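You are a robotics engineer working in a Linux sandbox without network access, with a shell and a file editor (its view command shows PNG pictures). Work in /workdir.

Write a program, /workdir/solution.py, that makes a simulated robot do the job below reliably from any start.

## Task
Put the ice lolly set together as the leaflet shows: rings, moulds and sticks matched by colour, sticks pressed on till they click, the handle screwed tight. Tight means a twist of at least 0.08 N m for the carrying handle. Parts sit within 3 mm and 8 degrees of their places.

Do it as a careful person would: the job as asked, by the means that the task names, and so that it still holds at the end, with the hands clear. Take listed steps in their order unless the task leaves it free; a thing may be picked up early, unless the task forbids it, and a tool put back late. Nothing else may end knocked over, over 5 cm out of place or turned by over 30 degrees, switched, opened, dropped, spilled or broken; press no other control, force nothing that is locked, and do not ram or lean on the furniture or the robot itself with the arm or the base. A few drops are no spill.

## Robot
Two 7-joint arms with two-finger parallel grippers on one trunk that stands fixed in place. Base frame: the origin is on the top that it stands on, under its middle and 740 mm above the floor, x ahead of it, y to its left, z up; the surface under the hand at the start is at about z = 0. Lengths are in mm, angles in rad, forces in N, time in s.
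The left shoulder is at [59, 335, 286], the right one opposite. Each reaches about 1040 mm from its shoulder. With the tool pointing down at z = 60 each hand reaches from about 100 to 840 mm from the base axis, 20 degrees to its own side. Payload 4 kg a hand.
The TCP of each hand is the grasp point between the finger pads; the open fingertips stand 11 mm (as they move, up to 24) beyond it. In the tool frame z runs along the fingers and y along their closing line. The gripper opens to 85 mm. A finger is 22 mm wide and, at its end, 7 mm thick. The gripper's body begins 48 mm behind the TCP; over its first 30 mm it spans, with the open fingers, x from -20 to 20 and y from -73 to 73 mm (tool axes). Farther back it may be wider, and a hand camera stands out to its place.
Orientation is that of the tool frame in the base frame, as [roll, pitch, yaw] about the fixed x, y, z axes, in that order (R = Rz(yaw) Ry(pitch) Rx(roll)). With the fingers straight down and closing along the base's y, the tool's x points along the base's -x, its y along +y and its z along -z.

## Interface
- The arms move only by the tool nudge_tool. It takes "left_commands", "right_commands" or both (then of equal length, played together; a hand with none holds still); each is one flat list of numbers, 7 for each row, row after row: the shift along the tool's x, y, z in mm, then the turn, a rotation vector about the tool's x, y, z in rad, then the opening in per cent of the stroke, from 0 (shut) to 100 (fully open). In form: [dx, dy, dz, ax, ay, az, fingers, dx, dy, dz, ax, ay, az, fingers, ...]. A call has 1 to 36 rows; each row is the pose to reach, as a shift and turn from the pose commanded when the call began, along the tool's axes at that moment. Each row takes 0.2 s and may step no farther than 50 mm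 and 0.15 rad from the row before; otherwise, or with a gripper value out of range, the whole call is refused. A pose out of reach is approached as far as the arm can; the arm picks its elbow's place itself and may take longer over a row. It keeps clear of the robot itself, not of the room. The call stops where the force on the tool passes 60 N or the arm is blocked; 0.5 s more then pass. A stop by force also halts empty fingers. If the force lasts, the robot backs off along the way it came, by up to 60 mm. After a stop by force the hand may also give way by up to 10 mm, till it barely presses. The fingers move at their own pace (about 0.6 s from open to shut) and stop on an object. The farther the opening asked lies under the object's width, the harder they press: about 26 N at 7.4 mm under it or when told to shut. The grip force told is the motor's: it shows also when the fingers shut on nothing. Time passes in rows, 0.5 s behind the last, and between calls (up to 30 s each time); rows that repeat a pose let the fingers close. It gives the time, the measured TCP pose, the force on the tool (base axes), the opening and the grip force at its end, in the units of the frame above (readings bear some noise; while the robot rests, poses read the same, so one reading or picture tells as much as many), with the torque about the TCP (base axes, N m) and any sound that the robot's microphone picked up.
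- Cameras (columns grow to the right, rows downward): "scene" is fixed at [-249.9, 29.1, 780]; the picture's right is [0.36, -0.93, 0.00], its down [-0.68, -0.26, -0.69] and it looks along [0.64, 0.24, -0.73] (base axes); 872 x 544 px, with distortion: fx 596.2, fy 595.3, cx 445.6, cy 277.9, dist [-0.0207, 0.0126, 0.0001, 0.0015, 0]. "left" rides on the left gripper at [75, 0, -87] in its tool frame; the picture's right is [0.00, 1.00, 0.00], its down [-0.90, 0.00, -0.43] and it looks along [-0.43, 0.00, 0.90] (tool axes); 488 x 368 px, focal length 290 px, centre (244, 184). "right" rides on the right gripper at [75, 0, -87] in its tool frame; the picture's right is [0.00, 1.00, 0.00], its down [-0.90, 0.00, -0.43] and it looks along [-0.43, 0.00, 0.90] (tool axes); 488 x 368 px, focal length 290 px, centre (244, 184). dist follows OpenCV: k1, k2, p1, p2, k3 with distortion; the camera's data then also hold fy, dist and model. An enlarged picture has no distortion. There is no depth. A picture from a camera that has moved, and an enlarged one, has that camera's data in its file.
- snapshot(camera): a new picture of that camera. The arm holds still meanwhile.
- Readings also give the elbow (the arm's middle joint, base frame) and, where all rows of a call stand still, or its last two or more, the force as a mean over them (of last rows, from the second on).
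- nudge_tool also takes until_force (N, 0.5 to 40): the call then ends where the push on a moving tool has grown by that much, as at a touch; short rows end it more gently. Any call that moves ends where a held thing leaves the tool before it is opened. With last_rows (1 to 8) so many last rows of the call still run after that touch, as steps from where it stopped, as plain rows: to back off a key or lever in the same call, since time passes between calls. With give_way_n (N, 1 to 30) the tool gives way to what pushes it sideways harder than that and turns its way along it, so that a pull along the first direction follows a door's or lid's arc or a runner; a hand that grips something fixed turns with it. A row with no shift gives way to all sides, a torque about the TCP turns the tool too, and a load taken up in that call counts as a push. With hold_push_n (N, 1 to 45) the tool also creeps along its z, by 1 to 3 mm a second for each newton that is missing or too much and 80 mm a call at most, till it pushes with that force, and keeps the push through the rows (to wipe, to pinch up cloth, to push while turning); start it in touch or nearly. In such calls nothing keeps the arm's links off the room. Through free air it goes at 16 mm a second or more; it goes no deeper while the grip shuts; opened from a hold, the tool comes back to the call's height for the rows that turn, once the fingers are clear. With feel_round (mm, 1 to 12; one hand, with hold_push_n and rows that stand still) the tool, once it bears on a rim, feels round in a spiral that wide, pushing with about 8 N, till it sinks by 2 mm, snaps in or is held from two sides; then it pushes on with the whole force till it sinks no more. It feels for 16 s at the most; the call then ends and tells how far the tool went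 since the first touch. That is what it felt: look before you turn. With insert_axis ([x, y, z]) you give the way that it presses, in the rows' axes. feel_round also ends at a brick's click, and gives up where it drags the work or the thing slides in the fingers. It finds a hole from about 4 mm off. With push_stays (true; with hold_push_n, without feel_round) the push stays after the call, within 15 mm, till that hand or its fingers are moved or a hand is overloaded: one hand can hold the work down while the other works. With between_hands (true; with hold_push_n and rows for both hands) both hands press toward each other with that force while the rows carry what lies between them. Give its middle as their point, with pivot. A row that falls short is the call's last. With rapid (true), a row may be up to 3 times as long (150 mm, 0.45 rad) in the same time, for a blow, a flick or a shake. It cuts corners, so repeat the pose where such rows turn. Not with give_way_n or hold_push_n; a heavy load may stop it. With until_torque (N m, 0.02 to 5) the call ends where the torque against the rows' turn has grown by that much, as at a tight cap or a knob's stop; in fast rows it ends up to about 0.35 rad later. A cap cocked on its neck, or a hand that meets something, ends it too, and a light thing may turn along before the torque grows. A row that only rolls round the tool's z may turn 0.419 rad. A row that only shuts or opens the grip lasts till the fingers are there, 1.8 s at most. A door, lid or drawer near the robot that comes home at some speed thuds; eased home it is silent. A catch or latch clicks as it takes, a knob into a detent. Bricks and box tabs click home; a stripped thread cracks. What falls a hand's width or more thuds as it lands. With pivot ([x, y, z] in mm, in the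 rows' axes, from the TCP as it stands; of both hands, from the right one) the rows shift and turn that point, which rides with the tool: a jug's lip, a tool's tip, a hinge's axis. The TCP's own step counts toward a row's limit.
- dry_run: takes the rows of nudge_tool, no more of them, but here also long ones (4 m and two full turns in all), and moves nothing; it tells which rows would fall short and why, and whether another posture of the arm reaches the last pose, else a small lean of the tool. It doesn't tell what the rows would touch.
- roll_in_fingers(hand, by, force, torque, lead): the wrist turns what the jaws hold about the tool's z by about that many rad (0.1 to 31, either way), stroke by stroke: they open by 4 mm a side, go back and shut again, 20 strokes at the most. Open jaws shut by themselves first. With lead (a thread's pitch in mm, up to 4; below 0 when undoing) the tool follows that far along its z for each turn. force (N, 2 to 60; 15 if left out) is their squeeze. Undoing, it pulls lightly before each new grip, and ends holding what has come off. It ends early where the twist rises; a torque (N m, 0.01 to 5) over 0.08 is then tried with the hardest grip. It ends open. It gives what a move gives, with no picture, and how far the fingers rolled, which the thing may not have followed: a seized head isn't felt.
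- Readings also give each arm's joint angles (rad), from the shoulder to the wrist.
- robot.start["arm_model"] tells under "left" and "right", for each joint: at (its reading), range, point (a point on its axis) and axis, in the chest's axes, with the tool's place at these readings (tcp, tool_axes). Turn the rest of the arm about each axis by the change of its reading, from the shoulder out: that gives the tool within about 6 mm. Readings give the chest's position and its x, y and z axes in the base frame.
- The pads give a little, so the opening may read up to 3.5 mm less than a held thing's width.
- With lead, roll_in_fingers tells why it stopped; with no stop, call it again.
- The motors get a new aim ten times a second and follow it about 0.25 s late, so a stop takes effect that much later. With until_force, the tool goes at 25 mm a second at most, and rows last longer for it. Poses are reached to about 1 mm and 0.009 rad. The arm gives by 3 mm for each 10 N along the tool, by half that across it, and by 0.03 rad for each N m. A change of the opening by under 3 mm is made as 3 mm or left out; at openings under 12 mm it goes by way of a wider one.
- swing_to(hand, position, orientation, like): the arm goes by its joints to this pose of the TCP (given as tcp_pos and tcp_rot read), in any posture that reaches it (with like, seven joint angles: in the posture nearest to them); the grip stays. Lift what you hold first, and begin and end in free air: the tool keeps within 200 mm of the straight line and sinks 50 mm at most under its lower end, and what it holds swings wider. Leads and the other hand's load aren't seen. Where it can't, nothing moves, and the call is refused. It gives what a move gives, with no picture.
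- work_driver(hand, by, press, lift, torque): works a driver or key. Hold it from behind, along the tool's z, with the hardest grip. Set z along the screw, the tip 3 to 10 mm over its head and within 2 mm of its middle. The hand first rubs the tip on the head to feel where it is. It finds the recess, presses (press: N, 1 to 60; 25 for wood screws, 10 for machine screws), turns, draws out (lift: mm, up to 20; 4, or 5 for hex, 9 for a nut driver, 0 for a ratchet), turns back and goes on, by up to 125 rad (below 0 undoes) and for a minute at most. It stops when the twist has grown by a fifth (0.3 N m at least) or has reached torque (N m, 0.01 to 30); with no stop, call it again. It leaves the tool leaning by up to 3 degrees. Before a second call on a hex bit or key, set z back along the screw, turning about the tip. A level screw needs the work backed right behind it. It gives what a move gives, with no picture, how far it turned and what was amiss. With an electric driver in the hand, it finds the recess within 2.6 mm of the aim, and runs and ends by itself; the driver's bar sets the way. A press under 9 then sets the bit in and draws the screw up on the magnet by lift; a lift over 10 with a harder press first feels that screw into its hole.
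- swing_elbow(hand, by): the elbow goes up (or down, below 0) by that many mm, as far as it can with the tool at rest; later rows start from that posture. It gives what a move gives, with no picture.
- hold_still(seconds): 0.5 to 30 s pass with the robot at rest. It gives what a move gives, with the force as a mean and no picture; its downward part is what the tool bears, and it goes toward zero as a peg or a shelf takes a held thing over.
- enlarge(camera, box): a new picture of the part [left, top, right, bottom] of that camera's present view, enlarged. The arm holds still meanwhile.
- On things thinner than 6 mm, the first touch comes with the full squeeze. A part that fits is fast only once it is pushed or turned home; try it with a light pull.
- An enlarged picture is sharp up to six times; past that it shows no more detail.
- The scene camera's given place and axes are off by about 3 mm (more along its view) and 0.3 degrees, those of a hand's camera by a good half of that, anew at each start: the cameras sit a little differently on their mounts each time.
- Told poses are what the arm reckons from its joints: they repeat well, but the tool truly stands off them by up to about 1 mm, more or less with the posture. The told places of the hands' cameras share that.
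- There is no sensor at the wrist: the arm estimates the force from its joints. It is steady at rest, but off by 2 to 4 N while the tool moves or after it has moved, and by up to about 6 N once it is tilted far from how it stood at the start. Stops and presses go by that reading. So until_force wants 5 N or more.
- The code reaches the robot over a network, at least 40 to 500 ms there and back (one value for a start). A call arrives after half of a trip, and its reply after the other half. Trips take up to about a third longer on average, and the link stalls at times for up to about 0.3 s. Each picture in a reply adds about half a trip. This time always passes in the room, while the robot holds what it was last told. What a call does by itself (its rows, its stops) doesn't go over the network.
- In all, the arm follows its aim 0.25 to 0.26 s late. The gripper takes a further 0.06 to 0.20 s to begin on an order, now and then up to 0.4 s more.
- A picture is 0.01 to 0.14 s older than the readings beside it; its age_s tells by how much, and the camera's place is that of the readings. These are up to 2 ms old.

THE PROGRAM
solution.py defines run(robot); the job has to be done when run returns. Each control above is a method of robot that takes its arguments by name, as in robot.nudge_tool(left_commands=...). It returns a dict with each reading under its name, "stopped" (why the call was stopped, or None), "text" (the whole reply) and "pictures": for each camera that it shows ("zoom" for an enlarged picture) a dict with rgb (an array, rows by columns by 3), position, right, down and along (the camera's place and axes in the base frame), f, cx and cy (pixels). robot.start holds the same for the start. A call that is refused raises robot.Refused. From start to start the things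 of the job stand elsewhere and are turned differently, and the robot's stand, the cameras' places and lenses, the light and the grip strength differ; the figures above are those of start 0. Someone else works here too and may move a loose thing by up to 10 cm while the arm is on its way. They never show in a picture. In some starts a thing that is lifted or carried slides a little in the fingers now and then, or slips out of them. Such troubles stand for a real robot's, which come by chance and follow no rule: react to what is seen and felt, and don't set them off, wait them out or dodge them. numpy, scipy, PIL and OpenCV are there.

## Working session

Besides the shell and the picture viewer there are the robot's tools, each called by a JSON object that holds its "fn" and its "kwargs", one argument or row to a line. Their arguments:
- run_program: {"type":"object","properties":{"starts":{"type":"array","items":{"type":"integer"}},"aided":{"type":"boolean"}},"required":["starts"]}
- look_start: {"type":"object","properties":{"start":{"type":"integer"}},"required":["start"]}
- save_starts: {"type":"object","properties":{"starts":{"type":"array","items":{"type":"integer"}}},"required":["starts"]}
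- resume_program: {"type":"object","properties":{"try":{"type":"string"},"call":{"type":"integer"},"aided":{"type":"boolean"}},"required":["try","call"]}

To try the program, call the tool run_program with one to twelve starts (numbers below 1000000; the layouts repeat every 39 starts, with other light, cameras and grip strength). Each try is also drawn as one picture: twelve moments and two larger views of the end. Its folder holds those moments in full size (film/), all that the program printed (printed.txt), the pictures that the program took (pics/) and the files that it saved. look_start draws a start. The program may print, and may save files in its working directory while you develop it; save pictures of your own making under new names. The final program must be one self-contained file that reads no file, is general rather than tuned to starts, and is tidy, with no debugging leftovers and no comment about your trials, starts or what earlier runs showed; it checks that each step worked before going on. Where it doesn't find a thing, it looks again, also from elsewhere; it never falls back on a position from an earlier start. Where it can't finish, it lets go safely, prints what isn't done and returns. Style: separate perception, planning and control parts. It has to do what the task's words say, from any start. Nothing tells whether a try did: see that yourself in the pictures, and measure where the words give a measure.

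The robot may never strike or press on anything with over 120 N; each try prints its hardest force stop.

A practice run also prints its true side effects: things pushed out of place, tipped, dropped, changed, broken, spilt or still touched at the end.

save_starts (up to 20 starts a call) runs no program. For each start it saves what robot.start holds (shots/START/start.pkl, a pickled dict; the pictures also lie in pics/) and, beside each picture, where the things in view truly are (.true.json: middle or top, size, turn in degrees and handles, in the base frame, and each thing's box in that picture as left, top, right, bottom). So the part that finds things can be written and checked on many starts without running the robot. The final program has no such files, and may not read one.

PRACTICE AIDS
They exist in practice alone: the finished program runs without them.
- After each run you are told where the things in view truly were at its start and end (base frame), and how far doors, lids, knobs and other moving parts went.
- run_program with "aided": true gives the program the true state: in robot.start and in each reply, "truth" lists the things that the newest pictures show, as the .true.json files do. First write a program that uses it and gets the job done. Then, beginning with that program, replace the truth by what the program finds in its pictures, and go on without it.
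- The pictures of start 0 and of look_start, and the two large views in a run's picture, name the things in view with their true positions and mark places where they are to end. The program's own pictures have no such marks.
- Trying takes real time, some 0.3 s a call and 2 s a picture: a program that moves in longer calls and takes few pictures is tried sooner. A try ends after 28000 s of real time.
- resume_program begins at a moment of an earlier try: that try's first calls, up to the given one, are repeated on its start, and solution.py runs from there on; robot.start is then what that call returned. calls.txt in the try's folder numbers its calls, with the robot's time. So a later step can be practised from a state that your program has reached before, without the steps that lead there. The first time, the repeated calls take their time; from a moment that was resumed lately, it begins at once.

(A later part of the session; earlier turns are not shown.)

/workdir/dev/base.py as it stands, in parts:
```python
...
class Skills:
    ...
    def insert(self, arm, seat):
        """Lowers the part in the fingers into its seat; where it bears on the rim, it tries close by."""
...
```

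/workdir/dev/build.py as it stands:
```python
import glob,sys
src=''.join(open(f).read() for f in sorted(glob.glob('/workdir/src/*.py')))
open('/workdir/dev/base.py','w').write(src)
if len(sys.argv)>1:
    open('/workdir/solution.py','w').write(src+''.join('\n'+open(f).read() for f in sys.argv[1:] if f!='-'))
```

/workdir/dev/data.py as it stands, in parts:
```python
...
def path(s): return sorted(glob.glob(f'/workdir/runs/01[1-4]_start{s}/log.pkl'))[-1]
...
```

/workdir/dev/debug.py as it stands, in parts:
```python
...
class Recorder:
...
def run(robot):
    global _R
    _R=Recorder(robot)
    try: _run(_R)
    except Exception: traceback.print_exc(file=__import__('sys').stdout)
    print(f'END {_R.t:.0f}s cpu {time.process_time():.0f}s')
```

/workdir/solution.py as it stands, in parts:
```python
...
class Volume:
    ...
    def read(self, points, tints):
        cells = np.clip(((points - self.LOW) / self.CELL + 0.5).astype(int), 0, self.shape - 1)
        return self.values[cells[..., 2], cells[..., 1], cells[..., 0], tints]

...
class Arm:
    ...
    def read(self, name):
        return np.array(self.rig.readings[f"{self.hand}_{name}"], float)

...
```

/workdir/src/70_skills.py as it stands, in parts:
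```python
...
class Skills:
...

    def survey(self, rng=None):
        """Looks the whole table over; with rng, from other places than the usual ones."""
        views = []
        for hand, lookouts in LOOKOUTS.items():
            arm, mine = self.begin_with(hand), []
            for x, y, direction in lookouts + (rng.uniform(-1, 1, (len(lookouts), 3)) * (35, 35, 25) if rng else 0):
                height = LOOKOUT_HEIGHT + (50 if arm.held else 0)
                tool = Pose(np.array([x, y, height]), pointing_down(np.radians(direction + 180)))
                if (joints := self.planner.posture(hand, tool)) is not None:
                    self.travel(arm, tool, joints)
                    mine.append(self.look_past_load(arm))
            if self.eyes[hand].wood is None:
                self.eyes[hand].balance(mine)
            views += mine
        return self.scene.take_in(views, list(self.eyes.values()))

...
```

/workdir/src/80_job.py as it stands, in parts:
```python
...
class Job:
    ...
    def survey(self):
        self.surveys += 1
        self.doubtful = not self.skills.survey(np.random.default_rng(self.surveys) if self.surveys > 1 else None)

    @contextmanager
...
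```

```bash
cd /workdir && wc -l src/*.py | tr '\n' ' '; python3 - <<'E'
p='src/70_skills.py'; s=open(p).read()
s=s.replace('''            for x, y, direction in lookouts + (rng.uniform(-1, 1, (len(lookouts), 3)) * (35, 35, 25) if rng else 0):
''','''            for x, y, direction in lookouts + stray * self.planner.rng.uniform(-1, 1, (len(lookouts), 3)):
''')
s=s.replace('''    def survey(self, rng=None):
        """Looks the whole table over; with rng, from other places than the usual ones."""''','''    def survey(self, stray):
        """Looks the whole table over, from places that stray this many mm and degrees from the usual ones."""''')
open(p,'w').write(s)
p='src/80_job.py'; s=open(p).read()
s=s.replace('''        self.surveys += 1
        self.doubtful = not self.skills.survey(np.random.default_rng(self.surveys) if self.surveys > 1 else None)
''','''        self.surveys += 1
        self.doubtful = not self.skills.survey(stray=0 if self.surveys == 1 else 25)
''')
open(p,'w').write(s)
p='dev/debug.py'; s=open(p).read()
s=s.replace('''    _R=Recorder(robot)
''','''    _R=Recorder(robot); import builtins; log=open('log.txt','w')
    globals()['print']=lambda *a,**k: builtins.print(*a,file=log,flush=True)
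''').replace("except Exception: traceback.print_exc(file=__import__('sys').stdout)","except Exception: print(traceback.format_exc()); builtins.print('EXCEPTION')")
open(p,'w').write(s)
E
export OMP_NUM_THREADS=1 OPENBLAS_NUM_THREADS=1; python3 dev/build.py dev/debug.py && python3 -c "import solution"; python3 -m pyflakes solution.py 2>&1 | head
```

```text
  128 src/00_head.py   321 src/10_shapes.py   194 src/20_view.py   260 src/30_find.py   123 src/35_scene.py    99 src/40_kin.py   103 src/50_route.py   116 src/52_holds.py   223 src/54_plan.py   117 src/60_arm.py   248 src/70_skills.py    83 src/80_job.py  2015 total 
python3.13: No module named pyflakes
```

{"fn": "run_program", "kwargs": {
  "starts": [11],
  "aided": true
}}

```text
start 11: the program ran to its end; ended at 2763 s after 1596 calls; force stops 0; side effects: none; picture: runs/016_start11/film.png
truly, at the start (base frame, mm): lolly stand middle [322.0, 288.0, 22.0], turned -129.0 degrees; lolly mould middle [494.0, 395.0, 47.0], turned -135.0 degrees; lolly mould middle [496.0, 496.0, 47.0], turned -135.0 degrees; lolly mould middle [544.0, 346.0, 47.0], turned -135.0 degrees; lolly mould middle [385.0, 471.0, 39.0], turned -172.0 degrees; lolly mould middle [595.0, 397.0, 47.0], turned -135.0 degrees; lolly mould middle [545.0, 446.0, 47.0], turned -135.0 degrees; lolly stick middle [110.0, 132.0, 31.0], turned -95.0 degrees; lolly stick middle [251.0, 53.0, 59.0], turned -135.0 degrees; lolly stick middle [251.0, 152.0, 59.0], turned -135.0 degrees; lolly stick middle [301.0, 102.0, 59.0], turned -135.0 degrees; lolly stick middle [171.0, 187.0, 55.0], turned 124.0 degrees; lolly stick middle [202.0, 102.0, 59.0], turned -135.0 degrees; carrying handle middle [132.0, -9.0, 18.0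], turned -162.0 degrees; mould board middle [520.0, 421.0, 12.0], turned -135.0 degrees; lolly leaflet middle [587.0, 136.0, 133.0], turned -138.0 degrees
truly, at the end (base frame, mm): lolly stand middle [480.0, 616.0, 22.0], turned -128.0 degrees; lolly mould middle [517.0, 663.0, 49.0], turned -100.0 degrees; lolly mould middle [503.0, 560.0, 49.0], turned -8.0 degrees; lolly mould middle [539.0, 608.0, 49.0], turned 173.0 degrees; lolly mould middle [443.0, 569.0, 49.0], turned -32.0 degrees; lolly mould middle [457.0, 672.0, 49.0], turned -97.0 degrees; lolly stick middle [517.0, 663.0, 82.0], turned -63.0 degrees; lolly stick middle [457.0, 672.0, 82.0], turned -148.0 degrees; lolly stick middle [420.0, 624.0, 82.0], turned -109.0 degrees; lolly stick middle [443.0, 569.0, 82.0], turned 176.0 degrees; lolly stick middle [503.0, 560.0, 82.0], turned 95.0 degrees; lolly stick middle [539.0, 608.0, 82.0], turned 61.0 degrees; carrying handle middle [480.0, 616.0, 101.0], turned -102.0 degrees; mould board middle [656.0, 503.0, 12.0], turned -172.0 degrees
```

```bash
cd /workdir; L=runs/016_start11/log.txt; grep -E "^(PLAN|SURVEY|Trouble|END|Not|The)" $L | cut -c1-170 | head -60; awk '/^PLAN/{n++} n==1' $L | cut -c1-200 | head -50
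```

```text
SURVEY 66s (26s) True 13 seated 0 ['blue mould 0.74', 'blue mould 0.75', 'green mould 0.71', 'red mould 0.68'] 295MB
PLAN 66s (0s) blue mould [544. 346.  44.] tilt1 left slant0 w36 open56 -> ('mould', 5) cost 0.1+0.2
PLAN 134s (0s) green mould [495. 496.  44.] tilt1 left slant0 w36 open56 -> ('mould', 4) cost 0.1+0.4
Trouble: the green mould doesn't go into its place
Trouble: the stand isn't where it was
SURVEY 316s (24s) True 13 seated 1 ['green mould 0.41'] 295MB
PLAN 369s (0s) red mould [385. 472.  39.] tilt0 left slant0 w36 open56 -> ('mould', 3) cost 0.1+2.3
Trouble: the red mould doesn't go into its place
Trouble: the red mould doesn't go into its place
Trouble: the red mould doesn't go into its place
Trouble: the arm can't take the way planned
Trouble: the arm can't take the way planned
PLAN 883s (0s) red mould [494. 396.  47.] tilt1 left slant0 w36 open56 -> ('mould', 0) cost 0.1+0.6
PLAN 917s (0s) green mould [594. 397.  47.] tilt1 left slant0 w36 open56 -> ('mould', 1) cost 0.1+2.2
PLAN 953s (1s) blue mould [545. 447.  47.] tilt1 left slant-30 w36 open56 -> ('mould', 2) cost 0.3+0.6
Trouble: the blue mould doesn't go into its place
Trouble: the blue mould doesn't go into its place
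PLAN 1258s (0s) blue stick [201. 104.  59.] tilt1 left slant0 w15 open35 -> ('stick', 5) cost 0.9+0.1
Trouble: the hand was stopped: stopped in row 2 (left hand): the force on the tool changed by as much as was asked; the commanded pose now lies on the row's line, as far 
Trouble: the arm can't take the way planned
SURVEY 1372s (23s) True 13 seated 5 ['green mould 0.72'] 295MB
Trouble: the blue stick doesn't go into its place
PLAN 1632s (0s) red stick [300. 103.  59.] tilt0 left slant0 w15 open35 -> ('stick', 3) cost 0.1+0.9
PLAN 1666s (0s) green stick [250.  54.  59.] tilt1 left slant0 w15 open35 -> ('stick', 1) cost 0.1+1.4
PLAN 1703s (2s) red stick [109. 132.  32.] tilt112 left slant105 w15 open35 -> [360. 620.  18.] cost 2.6+0.5
PLAN 1743s (1s) red stick [355. 616.  18.] tilt73 left slant45 w15 open35 -> ('stick', 0) cost 0.3+0.8
Trouble: the hand was stopped: stopped in row 1 (left hand): the force on the tool changed by as much as was asked; the commanded pose now lies on the row's line, as far 
SURVEY 1843s (19s) True 13 seated 8 ['red stick 0.57'] 295MB
Trouble: the red stick isn't where it was put
SURVEY 1946s (20s) True 13 seated 9 [] 308MB
PLAN 1946s (1s) green stick [170. 187.  54.] tilt14 left slant-30 w15 open35 -> ('stick', 4) cost 0.3+0.3
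PLAN 2009s (0s) red stick [515. 643.  85.] tilt5 left slant0 w15 open35 -> ('stick', 0) cost 0.1+0.1
PLAN 2048s (0s) blue stick [250. 153.  58.] tilt1 left slant0 w15 open35 -> ('stick', 2) cost 1.1+0.1
PLAN 2140s (1s) handle [129.  -5.  18.] tilt84 left slant-60 w31 open51 -> ('handle', 0) cost 0.5+1.0
Trouble: the handle isn't where it was
SURVEY 2247s (20s) True 13 seated 10 ['handle 0.56'] 308MB
Trouble: the handle isn't where it was
SURVEY 2339s (20s) True 13 seated 10 ['blue mould 0.73', 'red mould 0.74', 'handle 0.54'] 308MB
Trouble: the handle isn't where it was
SURVEY 2429s (20s) True 13 seated 12 ['handle 0.63'] 308MB
Trouble: the handle isn't where it was
SURVEY 2521s (22s) True 13 seated 12 ['handle 0.56'] 308MB
Trouble: the handle isn't where it was
SURVEY 2613s (23s) True 13 seated 13 ['handle 0.51'] 308MB
Trouble: the handle isn't where it was
SURVEY 2720s (26s) True 13 seated 12 ['handle 0.60'] 308MB
Trouble: the handle isn't where it was
Not done: a green mould is not in its place; a handle is not fastened
END 2763s cpu 325s
PLAN 66s (0s) blue mould [544. 346.  44.] tilt1 left slant0 w36 open56 -> ('mould', 5) cost 0.1+0.2
   #31 100s swing r [203.8, -165.1, 437.4] F [-0.3, 0.0, 1.1] Mz 0.05 w 85.1
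   #32 101s nudge l [203.7, 164.6, 437.9] F [0.0, 0.0, 0.7] Mz -0.06 w 56.4
   #33 104s swing l [541.8, 347.0, 188.6] F [-1.2, -0.4, 0.3] Mz -0.18 w 56.4
  part blue mould sup 0.79 moved [-1.1  1.   0.4] err [-1.2  1.2 -2.6]
   #36 108s nudge l [542.2, 347.8, 124.8] F [-1.1, -0.2, 2.2] Mz -0.04 w 56.4 {'until_force': 12.0}
  part blue mould sup 0.81 moved [ 0.5 -0.4  0.8] err [-0.6  0.9 -1.7]
   #39 110s nudge l [542.9, 348.0, 79.8] F [-0.7, 0.2, 1.0] Mz -0.06 w 56.4 {'until_force': 12.0}
   #40 112s nudge l [542.9, 348.0, 80.2] F [-0.7, 0.3, 1.4] Mz -0.07 w 35.6
   #41 115s nudge l [543.1, 348.4, 190.6] F [-0.5, -0.4, -0.7] Mz -0.14 w 35.6
  held sup 0.9 foot [ 0.3  0.2 71.9] moved [ 0.  -0.3 -2. ] axis [ 0.016 -0.006 -1.   ] err [-0.6  1.   0.7]
 onward (0s) blue mould [544. 346.  44.] tilt1 left slant1 w36 open56 -> ('mould', 5) cost 0.0+0.2
   #43 118s swing l [380.6, 280.9, 192.3] F [-0.8, 1.3, 1.0] Mz -0.07 w 35.6
  held sup 0.85 foot [-0.   0.3 72.7] moved [-0.3  0.2  0.7] axis [ 0.017 -0.002 -1.   ] err [0.3 0.6 0.6]
  stand True [321.7 288.4  -0.1] 51.3 sup 0.96 err [-0.3  0.4 -0.1]
   #45 121s nudge l [381.4, 280.8, 141.8] F [-0.4, 0.4, 1.4] Mz -0.01 w 35.6 {'until_force': 12.0}
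  held sup 0.71 foot [ 1.9  0.1 72.1] moved [ 1.9 -0.3 -0.6] axis [-0.019 -0.003 -1.   ] err [ 0.2  0.3 -0.3]
  stand True [321.9 288.7  -0.1] 51.2 sup 0.97 err [-0.1  0.7 -0.1]
   #47 123s nudge l [381.0, 279.7, 116.1] F [-0.7, 0.8, 2.2] Mz -0.05 w 35.6 {'until_force': 12.0}
  held sup 0.66 foot [-4.2 -0.3 69.4] moved [-6.1 -0.4 -2.7] axis [ 0.129  0.    -0.992] err [0.1 0.3 2.4]
  stand True [322.1 288.8   0.1] 51.3 sup 0.96 err [0.1 0.8 0.1]
   #49 125s nudge l [382.4, 283.8, 110.4] F [0.3, 0.0, 0.2] Mz -0.13 w 35.6 {'until_force': 12.0}
   #50 126s nudge l [383.0, 285.0, 109.1] F [-0.3, -0.6, 1.8] Mz -0.19 w 35.6
   #51 131s nudge l [382.9, 284.9, 82.8] F [-1.4, 0.3, 3.5] Mz -0.13 w 35.6 {'until_force': 9.0} stopped in row 22 (left hand): the force on the tool changed by as much as was asked; the commanded pos
   #52 132s nudge l [382.9, 284.9, 82.7] F [-1.3, 0.5, 2.7] Mz -0.12 w 56.8
   #53 134s nudge l [385.8, 298.8, 191.7] F [-1.1, -0.3, 0.2] Mz -0.09 w 56.8
  part blue mould sup 0.84 moved [-1.1 -2.6 -0.2] err [-0.1  0.6  3.3]
```

```bash
cd /workdir && L=runs/016_start11/log.txt; awk '/^PLAN/{n++} n==2' $L | sed -e 's/stopped in row \([0-9]*\) (left hand): the force on the tool changed.*/TOUCH \1/' -e "s/{'until_force': \([0-9]*\).0}/uf\1/" | cut -c1-150 | sed -n '8,36p'; echo ...; grep -n "stand True" $L | awk '{print $1,$4,$5,$6}' | awk 'NR%3==0' | tr '\n' ';' | cut -c1-900; grep REFUSED $L | cut -c1-260 | head -5
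```

```text
   #63 145s nudge l [495.2, 497.6, 81.2] F [-1.4, 0.6, 1.2] Mz -0.08 w 35.3
   #64 148s nudge l [495.0, 497.2, 191.3] F [-1.5, -0.4, 0.0] Mz -0.06 w 35.3
  held sup 0.89 foot [ 0.1 -0.5 73.7] moved [ 0.3 -1.  -0.8] axis [-0.016 -0.008 -1.   ] err [-0.3  1.5 -0.5]
 onward (0s) green mould [495. 496.  44.] tilt1 left slant1 w36 open56 -> ('mould', 4) cost 0.0+0.4
   #66 150s swing l [342.8, 231.3, 194.0] F [-0.5, 0.6, 1.0] Mz -0.26 w 35.3
  held sup 0.89 foot [-0.2 -0.3 73.7] moved [-0.3  0.1 -0. ] axis [-0.008 -0.007 -1.   ] err [ 0.3  1.6 -0.7]
  stand True [321.4 288.2   0.2] 50.7 sup 0.96 err [-0.6  1.2  0.2]
   #68 153s nudge l [342.1, 231.7, 144.2] F [-1.8, -1.0, 1.1] Mz -0.01 w 35.3 uf12
  held sup 0.59 foot [ 3.3 -0.6 74.7] moved [ 3.5 -0.2  1. ] axis [-0.012  0.003 -1.   ] err [ 0.6 -0.6  9.5]
  stand True [321.4 288.3   0.1] 50.7 sup 0.97 err [-0.6  1.3  0.1]
   #70 156s nudge l [341.1, 234.6, 118.7] F [-1.2, -0.4, 0.4] Mz 0.02 w 35.3 uf12
  held sup 0.57 foot [24.8 -1.1 64.5] moved [ 21.5  -0.6 -10.3] axis [-0.402  0.002 -0.916] err [ 1.4 -5.6 15.8]
  stand True [321.7 288.2  -0.2] 50.8 sup 0.97 err [-0.3  1.2 -0.2]
   #72 157s nudge l [344.0, 227.3, 109.6] F [-1.3, -1.2, 4.3] Mz -0.08 w 35.3 uf12
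   #73 158s nudge l [343.0, 228.7, 108.6] F [-1.3, -1.7, 3.7] Mz -0.26 w 35.3
   #74 160s nudge l [342.7, 228.9, 107.5] F [-1.0, 1.0, 2.6] Mz -0.2 w 35.3 uf9 TOUCH 4
   #75 160s nudge l [342.8, 229.3, 107.7] F [-1.7, -0.5, 2.3] Mz -0.19 w 35.3
   #76 161s nudge l [342.9, 229.4, 107.8] F [-1.6, -0.4, 2.5] Mz -0.18 w 35.3
   #77 163s nudge l [343.2, 229.2, 107.6] F [-2.1, 1.1, 2.2] Mz -0.1 w 35.3 uf9 TOUCH 4
   #78 163s nudge l [343.3, 229.3, 107.9] F [-2.6, -1.0, 2.3] Mz -0.14 w 35.3
   #79 164s nudge l [343.3, 229.6, 108.0] F [-2.1, -1.6, 4.7] Mz -0.18 w 35.3
   #80 166s nudge l [343.6, 229.8, 107.7] F [-3.1, -1.3, 1.9] Mz -0.05 w 35.3 uf9 TOUCH 5
   #81 166s nudge l [343.2, 230.5, 107.9] F [-2.0, -2.2, 4.2] Mz -0.06 w 35.3
   #82 167s nudge l [343.0, 230.4, 107.9] F [-1.2, -1.5, 4.0] Mz -0.07 w 35.3
   #83 169s nudge l [342.5, 230.2, 107.7] F [0.0, 0.2, 2.9] Mz -0.21 w 35.3 uf9 TOUCH 4
   #84 170s nudge l [342.4, 230.1, 107.7] F [0.7, 0.2, 5.0] Mz -0.23 w 35.3
   #85 170s nudge l [342.2, 229.9, 107.7] F [0.7, 1.5, 4.4] Mz -0.31 w 35.3
   #86 172s nudge l [341.8, 229.7, 107.5] F [-0.1, -0.3, 2.1] Mz -0.29 w 35.3 uf9 TOUCH 5
   #87 173s nudge l [341.4, 229.6, 107.7] F [-0.7, 1.2, 4.6] Mz -0.21 w 35.3
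...
40: [322.1 288.8 0.1];66: [321.7 288.2 -0.2];201: [311.5 310.5 0.5];227: [311.6 310.7 -0.2];334: [311.4 311. 0.2];446: [312.4 310.9 -0.4];574: [312.7 312.6 -0.8];600: [311.7 312.8 0.2];627: [311.8 312.1 -0.2];654: [312.6 312.3 1.2];760: [312. 312.1 0.7];866: [311.9 312.9 0.2];893: [312.5 313. -0.3];940: [324.9 315.8 -0.5];1046: [331.6 319.6 -0.8];1144: [332.2 321.4 -1.1];1171: [332.3 321.3 -1.;1230: [333.6 320.7 -1.;1272: [478.1 617.3 -0.3];1319: [478.3 617. -0.9];1345: [478.4 616.4 -1.2];1379: [478.8 616.4 -1.6];1447: [478.9 617.3 -1.1];
   #532 REFUSED swing_to it found no way there; nothing moved
   #1162 REFUSED swing_to it found no way there; nothing moved
   #1173 REFUSED swing_to it found no way there; nothing moved
```

```bash
cd /workdir && L=runs/016_start11/log.txt; cat > dev/lg.sh <<'E'
#!/bin/bash
sed -E -e 's/stopped in row ([0-9]*) \((left|right) hand\): the force on the tool changed.{0,200}$/TOUCH \1/' -e "s/\{'until_force': ([0-9]*).0\}/uf\1/" -e 's/, /,/g' | cut -c1-${1:-150}
E
chmod +x dev/lg.sh; sed -n '1238,1262p' $L | dev/lg.sh
cat > dev/rp.py <<'E'
import pickle,cv2,numpy as np,glob
def load(run):
    f=open(glob.glob(f'/workdir/runs/{run}/calls.pkl')[0],'rb'); out=[pickle.load(f)]
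    while True:
        try: out.append(pickle.load(f))
        except (EOFError,pickle.UnpicklingError): return out
def reply(C,n):
    r=dict(C[n][2]); r['pictures']={k:{**v,'rgb':cv2.imdecode(v['rgb'],1)} for k,v in r['pictures'].items()}; return r
def pic(C,n): return list(reply(C,n)['pictures'].values())[0]
def mont(C,ns,out='/workdir/v/a.png',w=4,scale=1):
    ims=[cv2.resize(pic(C,n)['rgb'][...,::-1].copy(),None,fx=scale,fy=scale,interpolation=cv2.INTER_CUBIC) for n in ns]
    for n,i in zip(ns,ims): cv2.putText(i,str(n),(5,20),0,0.7,(0,255,255),2)
    while len(ims)%w: ims.append(ims[0]*0)
    cv2.imwrite(out,np.vstack([np.hstack(ims[i:i+w]) for i in range(0,len(ims),w)]))
class Done(Exception): pass
class Replay:
    class Refused(Exception): pass
    def __init__(s,C,stop=None): s.C=C; s.start=C[0]; s.n=0; s.stop=stop or len(C)-1
    def __getattr__(s,name):
        def call(**kw):
            s.n+=1
            if s.n>s.stop: raise Done
            assert s.C[s.n][0]==name,(s.n,name,s.C[s.n][0])
            if isinstance(s.C[s.n][2],str): raise s.Refused(s.C[s.n][2])
            return reply(s.C,s.n)
        return call
E
python3 - <<'E'
import sys; sys.path.insert(0,'/workdir/dev')
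import rp
C=rp.load('016_start11')
print([ (n,list(C[n][2].keys())[-4:],C[n][2]['text'][-90:]) for n in range(1,len(C)) if not isinstance(C[n][2],str) and 'heard' in C[n][2]['text']][:3])
sn=[n for n in range(1,len(C)) if C[n][0]=='snapshot']
print([n for n in sn if 1050<n<1130], sn[-60:])
rp.mont(C,[65,67,69,71])
E
```

```text
   #1177 1793s swing l [303.8,651.0,394.6] F [-2.4,1.2,0.3] Mz -0.18 w 15.8
   #1178 1795s swing l [277.3,484.4,430.1] F [-2.4,1.6,0.7] Mz -0.16 w 15.8
  held sup 0.67 foot [-61.2   0.7  58.5] moved [-2.5  0.1  7.9] axis [ 0.803 -0.01  -0.596] err [ 1.2 -0.4 -0.1]
   #1180 1799s swing l [357.7,617.3,429.6] F [-2.0,0.5,2.3] Mz -0.14 w 15.8
  held sup 0.62 foot [-60.8   0.6  58.2] moved [ 0.4 -0.2 -0.3] axis [ 0.802 -0.01  -0.597] err [ 0.  -0.3  0.7]
   #1182 1802s swing l [434.3,441.4,430.3] F [-0.8,0.7,1.8] Mz -0.17 w 15.8
  held sup 0.67 foot [-60.4   0.5  58.2] moved [ 0.4 -0.  -0.1] axis [ 0.803 -0.01  -0.596] err [-0.9  0.2  0.4]
   #1184 1804s swing l [358.1,263.5,430.5] F [-1.4,1.1,2.2] Mz -0.01 w 15.8
  held sup 0.67 foot [-60.9   0.2  58. ] moved [-0.5 -0.3 -0.2] axis [ 0.803 -0.011 -0.596] err [-0.5  0.6  0.9]
   #1186 1808s swing l [583.7,309.0,429.8] F [-1.7,1.2,2.1] Mz -0.1 w 15.8
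  held sup 0.64 foot [-60.8   0.1  57.8] moved [ 0.  -0.1 -0.2] axis [ 0.802 -0.011 -0.597] err [-0.5  1.8  0.3]
   #1188 1812s swing l [515.6,334.3,429.8] F [-0.4,0.5,1.5] Mz -0.11 w 15.8
  held sup 0.65 foot [-61.6   0.2  57.6] moved [-0.8  0.  -0.2] axis [ 0.808 -0.014 -0.589] err [0.9 1.5 0.2]
   #1190 1815s swing l [305.9,344.5,429.9] F [1.4,-0.3,2.9] Mz 0.06 w 15.8
  held sup 0.65 foot [-61.5   0.   58.2] moved [ 0.2 -0.1  0.6] axis [ 0.801 -0.013 -0.598] err [1.2 0.7 0.1]
   #1192 1819s swing l [274.4,239.2,434.1] F [-0.2,1.2,1.1] Mz -0.06 w 15.8
   #1193 1822s swing l [203.3,165.3,437.9] F [-0.3,0.7,1.2] Mz -0.08 w 15.8
   #1194 1828s swing r [228.2,-69.6,379.8] F [0.3,-0.9,2.7] Mz -0.07 w 85.1
   #1196 1831s swing r [242.9,-169.9,379.9] F [2.4,-1.3,1.9] Mz -0.05 w 85.1
   #1198 1834s swing r [386.4,-112.4,379.4] F [0.3,-1.1,0.8] Mz -0.04 w 85.1
   #1200 1839s swing r [340.3,49.3,379.7] F [2.1,-2.5,2.3] Mz -0.13 w 85.1
   #1202 1843s swing r [391.4,-45.8,380.3] F [1.9,0.5,1.5] Mz -0.15 w 85.1
SURVEY 1843s (19s) True 13 seated 8 ['red stick 0.57'] 295MB
 onward (0s) red stick [355. 616.  18.] tilt73 left slant53 w15 open35 -> ('stick',0) cost 0.0+2.9
   #1204 1868s swing r [203.6,-165.4,437.5] F [1.4,-0.7,2.9] Mz -0.16 w 85.1
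[(1070, ['heard', 'stopped in row 8 (left hand)', 'truth', 'pictures'], " as was asked; the commanded pose now lies on the row's line, as far along as the tool got"), (1093, ['heard', 'stopped in row 7 (left hand)', 'truth', 'pictures'], " as was asked; the commanded pose now lies on the row's line, as far along as the tool got"), (1120, ['heard', 'stopped in row 7 (left hand)', 'truth', 'pictures'], " as was asked; the commanded pose now lies on the row's line, as far along as the tool got")]
[1073, 1076, 1079, 1084, 1086, 1088, 1090, 1096, 1099, 1102, 1107, 1110, 1112, 1114, 1123, 1127] [1451, 1453, 1455, 1460, 1462, 1464, 1466, 1468, 1470, 1472, 1474, 1476, 1481, 1484, 1486, 1488, 1490, 1495, 1497, 1499, 1501, 1503, 1505, 1507, 1509, 1511, 1516, 1519, 1521, 1523, 1525, 1530, 1532, 1534, 1536, 1539, 1541, 1544, 1546, 1548, 1551, 1553, 1555, 1557, 1559, 1564, 1566, 1568, 1570, 1572, 1574, 1576, 1578, 1580, 1583, 1585, 1587, 1589, 1591, 1596]
```

View /workdir/v/a.png

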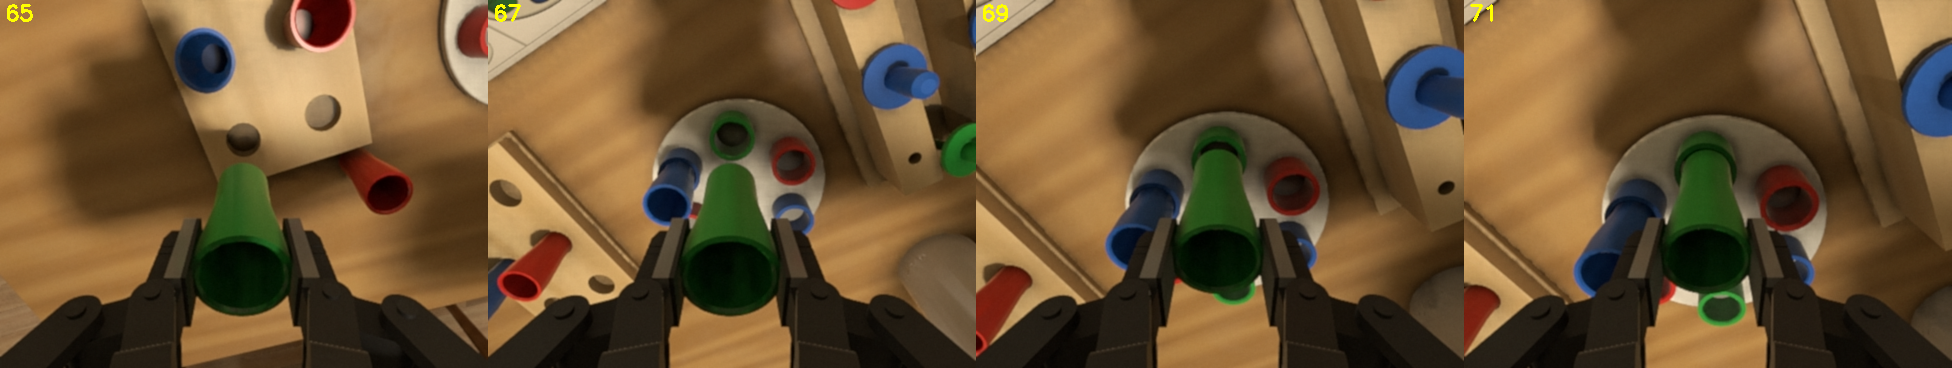

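```bash
cd /workdir && L=runs/016_start11/log.txt; n=$(grep -n "Trouble: the hand was stopped" $L | head -1 | cut -d: -f1); sed -n "$((n-13)),$((n+6))p" $L | dev/lg.sh; echo; grep -n -B3 -A3 heard $L | sed -n '1,16p' | dev/lg.sh 170; grep -c heard $L; n=$(grep -n "^PLAN.*handle" $L | head -1 | cut -d: -f1);  sed -n "$((n+3)),$((n+30))p" $L | dev/lg.sh
```

```text
  held sup 0.73 foot [-3.1  0.1 84. ] moved [-3.3 -0.2 -0.2] axis [ 0.045 -0.007 -0.999] err [1.7 2.3 0.6]
 onward (0s) blue stick [201. 104.  59.] tilt1 left slant3 w15 open35 -> ('stick',5) cost 0.0+0.2
   #844 1276s swing l [308.6,181.8,268.1] F [-1.4,-0.6,1.2] Mz -0.19 w 16.5
   #845 1279s swing l [371.4,308.6,229.4] F [-0.8,-0.3,1.1] Mz -0.06 w 15.8
  held sup 0.74 foot [-1.5  0.1 83.4] moved [ 1.7 -0.1 -0.5] axis [ 0.018 -0.007 -1.   ] err [ 1.5  1.6 -1.5]
  stand True [312.4 312.7  -0.2] 54.4 sup 0.89 err [ 0.4  0.7 -0.2]
   #847 1282s nudge l [371.2,306.8,179.2] F [0.1,0.3,3.8] Mz -0.07 w 15.8 uf12
  held sup 0.49 foot [-5.4  0.3 76.9] moved [-3.9  0.2 -6.6] axis [ 0.131 -0.005 -0.991] err [0.5 1.5 5.4]
  stand True [312.5 312.8  -0.3] 54.4 sup 0.91 err [ 0.5  0.8 -0.3]
   #849 1286s nudge l [374.1,310.9,123.7] F [-2.2,1.5,2.0] Mz -0.04 w 15.8 uf12
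  held sup 0.55 foot [-16.7   0.5  54.7] moved [-11.3   0.2 -22.2] axis [ 0.439 -0.005 -0.898] err [-0.9  1.  22.3]
  stand True [312.5 313.   -0.3] 54.4 sup 0.91 err [ 0.5  1.  -0.3]
   #851 1289s nudge l [378.2,315.3,120.1] F [-0.1,0.3,2.0] Mz -0.02 w 15.8 uf12 TOUCH 2
Trouble: the hand was stopped: TOUCH 2
   #852 1301s swing l [318.8,484.8,430.2] F [-1.3,0.5,0.6] Mz -0.18 w 15.8
  held sup 0.59 foot [-15.    0.5  54.3] moved [ 1.7 -0.  -0.4] axis [ 0.436 -0.004 -0.9  ] err [-2.8  3.3 22.7]
   #854 1304s swing l [371.2,620.1,430.2] F [-1.2,0.1,1.0] Mz -0.08 w 15.8
  held sup 0.7 foot [-33.4   0.5  44. ] moved [-18.4   0.  -10.2] axis [ 0.755  0.001 -0.656] err [-0.8  1.5 22.3]
   #856 1307s swing l [394.7,428.2,429.8] F [0.0,2.1,0.1] Mz 0.03 w 15.8
  held sup 0.5 foot [-21.7   0.2  49.5] moved [11.6 -0.3  5.4] axis [ 0.57   0.001 -0.822] err [ 1.5  3.7 24.4]

1118-   #1067 1625s nudge l [391.9,320.2,118.0] F [-0.7,-0.4,4.2] Mz -0.03 w 15.8 uf18 TOUCH 7
1119-   #1068 1626s nudge l [391.2,320.2,118.4] F [-2.1,0.1,3.5] Mz -0.24 w 15.8
1120-   #1069 1626s nudge l [390.9,319.2,118.9] F [-1.8,1.3,3.4] Mz -0.18 w 15.8
1121:   #1070 1629s nudge l [392.1,316.6,117.3] F [-2.3,-0.6,2.6] Mz -0.19 w 15.8 uf18 heard: snap TOUCH 8
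1122-   #1071 1630s nudge l [392.5,317.4,117.1] F [0.3,1.2,1.0] Mz -0.08 w 34.6
1123-   #1072 1632s nudge l [392.1,301.3,226.4] F [-0.6,0.1,1.6] Mz -0.08 w 34.6
1124-  part blue stick sup 0.67 moved [-1.3  7.  -0. ] err [-1.6  1.5  5.1]
--
1144-  stand True [332.2 321.4  -1.1] 67.3 sup 0.8 err [-0.8  1.4 -1.1]
1145-   #1091 1659s nudge l [306.8,263.7,122.8] F [-0.8,0.5,3.4] Mz -0.05 w 16.5 uf12
1146-   #1092 1660s nudge l [307.6,262.5,121.1] F [-1.3,0.7,1.8] Mz -0.08 w 16.5
1147:   #1093 1662s nudge l [307.4,262.2,118.2] F [-2.3,0.8,3.8] Mz -0.04 w 16.5 uf18 heard: snap TOUCH 7
1148-   #1094 1663s nudge l [307.4,262.2,118.1] F [-1.9,0.9,2.3] Mz -0.07 w 34.6
1149-   #1095 1666s nudge l [301.1,256.9,227.3] F [-1.4,0.1,0.6] Mz -0.26 w 34.6
1150-  part red stick sup 0.8 moved [ 1.   2.7 -0.1] err [0.  2.5 3.1]
--
6
   #1368 2148s swing l [221.3,40.2,140.0] F [-2.0,1.5,3.1] Mz -0.04 w 51.5
  part handle sup 0.84 moved [ 0.3 -0.2 -0.1] err [-0.6  0.2  0.1]
   #1371 2152s nudge l [198.0,29.3,80.8] F [-1.6,0.7,3.4] Mz 0.01 w 51.5 uf12
  part handle sup 0.89 moved [0.5 0.2 0.3] err [-0.1  0.3  0.3]
   #1374 2154s nudge l [183.2,20.9,39.5] F [-2.0,1.4,3.8] Mz -0.02 w 51.5 uf12
   #1375 2155s nudge l [182.7,20.9,39.8] F [-1.7,2.4,3.4] Mz 0.1 w 32.0
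   #1376 2158s nudge l [205.4,-1.3,145.7] F [-1.9,0.8,1.2] Mz -0.12 w 32.0
  held sup 0.92 foot [103.8  -0.   76.5] moved [0.9 0.1 1. ] axis [-0.87  -0.001 -0.494] err [-0.3 -0.4  0.1]
 onward (0s) handle [129.  -5.  18.] tilt84 left slant60 w31 open51 -> ('handle',0) cost 0.0+1.1
   #1378 2162s swing l [398.8,265.1,193.4] F [-2.7,-0.4,2.7] Mz -0.18 w 32.0
   #1379 2164s swing l [482.8,601.8,315.9] F [-3.4,-0.1,2.9] Mz -0.49 w 31.7
   #1380 2166s swing l [482.7,601.3,265.7] F [-4.5,2.1,3.7] Mz -0.5 w 31.7
  held sup 0.54 foot [103.3  -0.5  76.6] moved [-0.5 -0.5  0.1] axis [-0.867 -0.002 -0.497] err [-0.6  1.4  0.1]
  stand True [479.4 616.8  -1.6] 52.6 sup 0.6 err [ 0.4  0.8 -1.6]
   #1382 2169s nudge l [482.8,602.9,216.3] F [-3.9,1.2,3.7] Mz -0.3 w 31.7 uf12
  held sup 0.61 foot [103.6   0.1  75.9] moved [ 0.3  0.6 -0.7] axis [-0.87  -0.005 -0.493] err [ 0.2  1.4 -0.2]
  stand True [478.7 617.1  -0.9] 52.0 sup 0.91 err [-0.3  1.1 -0.9]
   #1384 2171s nudge l [482.4,601.7,178.7] F [-3.5,1.9,3.3] Mz -0.17 w 31.7 uf12
  held sup 0.6 foot [104.    0.1  76.1] moved [ 0.4 -0.   0.2] axis [-0.869 -0.006 -0.495] err [-0.7  0.4 -0.4]
  stand True [478.9 617.3  -1.1] 52.3 sup 0.92 err [-0.1  1.3 -1.1]
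   #1386 2173s nudge l [482.7,602.9,174.8] F [-3.1,0.6,2.9] Mz -0.25 w 31.7 uf12
   #1387 2174s nudge l [482.6,603.2,174.3] F [-3.8,2.4,3.8] Mz -0.37 w 31.7
   #1388 2177s nudge l [482.3,603.7,163.0] F [-3.0,1.3,4.3] Mz -0.2 w 31.7 uf7 TOUCH 12
   #1389 2178s nudge l [482.2,603.7,162.8] F [-4.0,0.7,4.0] Mz -0.33 w 51.2
   #1390 2180s nudge l [506.9,510.5,217.9] F [-4.0,2.1,2.3] Mz -0.46 w 51.2
  part handle sup 0.67 moved [-0.  -1.6  0.2] err [-0.9 -0.   0.1]
   #1392 2181s nudge l [506.2,510.7,217.2] F [-4.0,2.1,2.2] Mz -0.45 w 51.2
   #1393 2183s swing l [458.7,561.1,211.8] F [-3.3,0.1,3.2] Mz -0.26 w 51.2
```

```bash
cd /workdir && ls -la . src dev && wc -l src/* && cat dev/build.py
```

```text
.:
total 140
drwxr-xr-x  9 agent agent   4096 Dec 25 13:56 .
drwxr-xr-x 22 root  root    4096 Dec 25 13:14 ..
drwxr-xr-x  2 agent agent   4096 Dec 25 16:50 dev
drwxr-xr-x  2 agent agent   4096 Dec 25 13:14 pics
drwxr-xr-x 52 agent agent   4096 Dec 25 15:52 runs
drwxr-xr-x 41 agent agent   4096 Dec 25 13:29 shots
-rw-r--r--  1 agent agent 102491 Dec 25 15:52 solution.py
drwxr-xr-x  2 agent agent   4096 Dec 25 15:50 src
drwxr-xr-x  3 agent agent   4096 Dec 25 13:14 start0
drwxr-xr-x  2 agent agent   4096 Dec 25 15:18 v

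dev:
total 220
drwxr-xr-x 2 agent agent  4096 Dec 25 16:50 .
drwxr-xr-x 9 agent agent  4096 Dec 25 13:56 ..
-rw-r--r-- 1 agent agent 98422 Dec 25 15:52 base.py
-rw-r--r-- 1 agent agent   265 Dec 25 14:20 build.py
-rw-r--r-- 1 agent agent  1372 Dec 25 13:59 cover.py
-rw-r--r-- 1 agent agent  1913 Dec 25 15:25 data.py
-rw-r--r-- 1 agent agent  4068 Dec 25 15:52 debug.py
-rw-r--r-- 1 agent agent  2661 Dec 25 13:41 explib.py
-rw-r--r-- 1 agent agent  1274 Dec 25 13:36 grip.py
-rwxr-xr-x 1 agent agent   199 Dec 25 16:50 lg.sh
-rw-r--r-- 1 agent agent   472 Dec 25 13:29 mont.py
-rw-r--r-- 1 agent agent   884 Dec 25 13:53 ortho.py
-rw-r--r-- 1 agent agent  1549 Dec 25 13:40 prof.py
-rw-r--r-- 1 agent agent  1285 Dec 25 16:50 rp.py
-rw-r--r-- 1 agent agent   827 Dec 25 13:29 summ.py
-rw-r--r-- 1 agent agent  1225 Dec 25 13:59 survey_exp.py
-rw-r--r-- 1 agent agent   984 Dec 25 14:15 t1.py
-rw-r--r-- 1 agent agent   470 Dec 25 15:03 t10.py
-rw-r--r-- 1 agent agent   779 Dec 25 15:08 t11.py
-rw-r--r-- 1 agent agent   935 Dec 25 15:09 t12.py
-rw-r--r-- 1 agent agent   864 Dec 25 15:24 t13.py
-rw-r--r-- 1 agent agent  2597 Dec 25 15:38 t14.py
-rw-r--r-- 1 agent agent   713 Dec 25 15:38 t15.py
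-rw-r--r-- 1 agent agent  1526 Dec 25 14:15 t2.py
-rw-r--r-- 1 agent agent  1250 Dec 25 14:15 t3.py
-rw-r--r-- 1 agent agent  1334 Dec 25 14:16 t4.py
-rw-r--r-- 1 agent agent  1254 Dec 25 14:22 t5.py
-rw-r--r-- 1 agent agent  1627 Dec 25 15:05 t6.py
-rw-r--r-- 1 agent agent  1501 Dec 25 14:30 t7.py
-rw-r--r-- 1 agent agent   638 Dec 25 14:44 t8.py
-rw-r--r-- 1 agent agent   874 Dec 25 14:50 t9.py

src:
total 128
drwxr-xr-x 2 agent agent  4096 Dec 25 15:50 .
drwxr-xr-x 9 agent agent  4096 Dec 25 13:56 ..
-rw-r--r-- 1 agent agent  3962 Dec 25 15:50 00_head.py
-rw-r--r-- 1 agent agent 14675 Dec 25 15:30 10_shapes.py
-rw-r--r-- 1 agent agent  9953 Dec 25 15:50 20_view.py
-rw-r--r-- 1 agent agent 13954 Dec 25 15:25 30_find.py
-rw-r--r-- 1 agent agent  5636 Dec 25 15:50 35_scene.py
-rw-r--r-- 1 agent agent  5589 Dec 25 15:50 40_kin.py
-rw-r--r-- 1 agent agent  5813 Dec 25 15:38 50_route.py
-rw-r--r-- 1 agent agent  5865 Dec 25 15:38 52_holds.py
-rw-r--r-- 1 agent agent 12690 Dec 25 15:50 54_plan.py
-rw-r--r-- 1 agent agent  5078 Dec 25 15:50 60_arm.py
-rw-r--r-- 1 agent agent 11708 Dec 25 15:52 70_skills.py
-rw-r--r-- 1 agent agent  3499 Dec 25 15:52 80_job.py
  128 src/00_head.py
  321 src/10_shapes.py
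  194 src/20_view.py
  260 src/30_find.py
  123 src/35_scene.py
   99 src/40_kin.py
  103 src/50_route.py
  116 src/52_holds.py
  223 src/54_plan.py
  117 src/60_arm.py
  248 src/70_skills.py
   83 src/80_job.py
 2015 total
import glob,sys
src=''.join(open(f).read() for f in sorted(glob.glob('/workdir/src/*.py')))
open('/workdir/dev/base.py','w').write(src)
if len(sys.argv)>1:
    open('/workdir/solution.py','w').write(src+''.join('\n'+open(f).read() for f in sys.argv[1:] if f!='-'))
```

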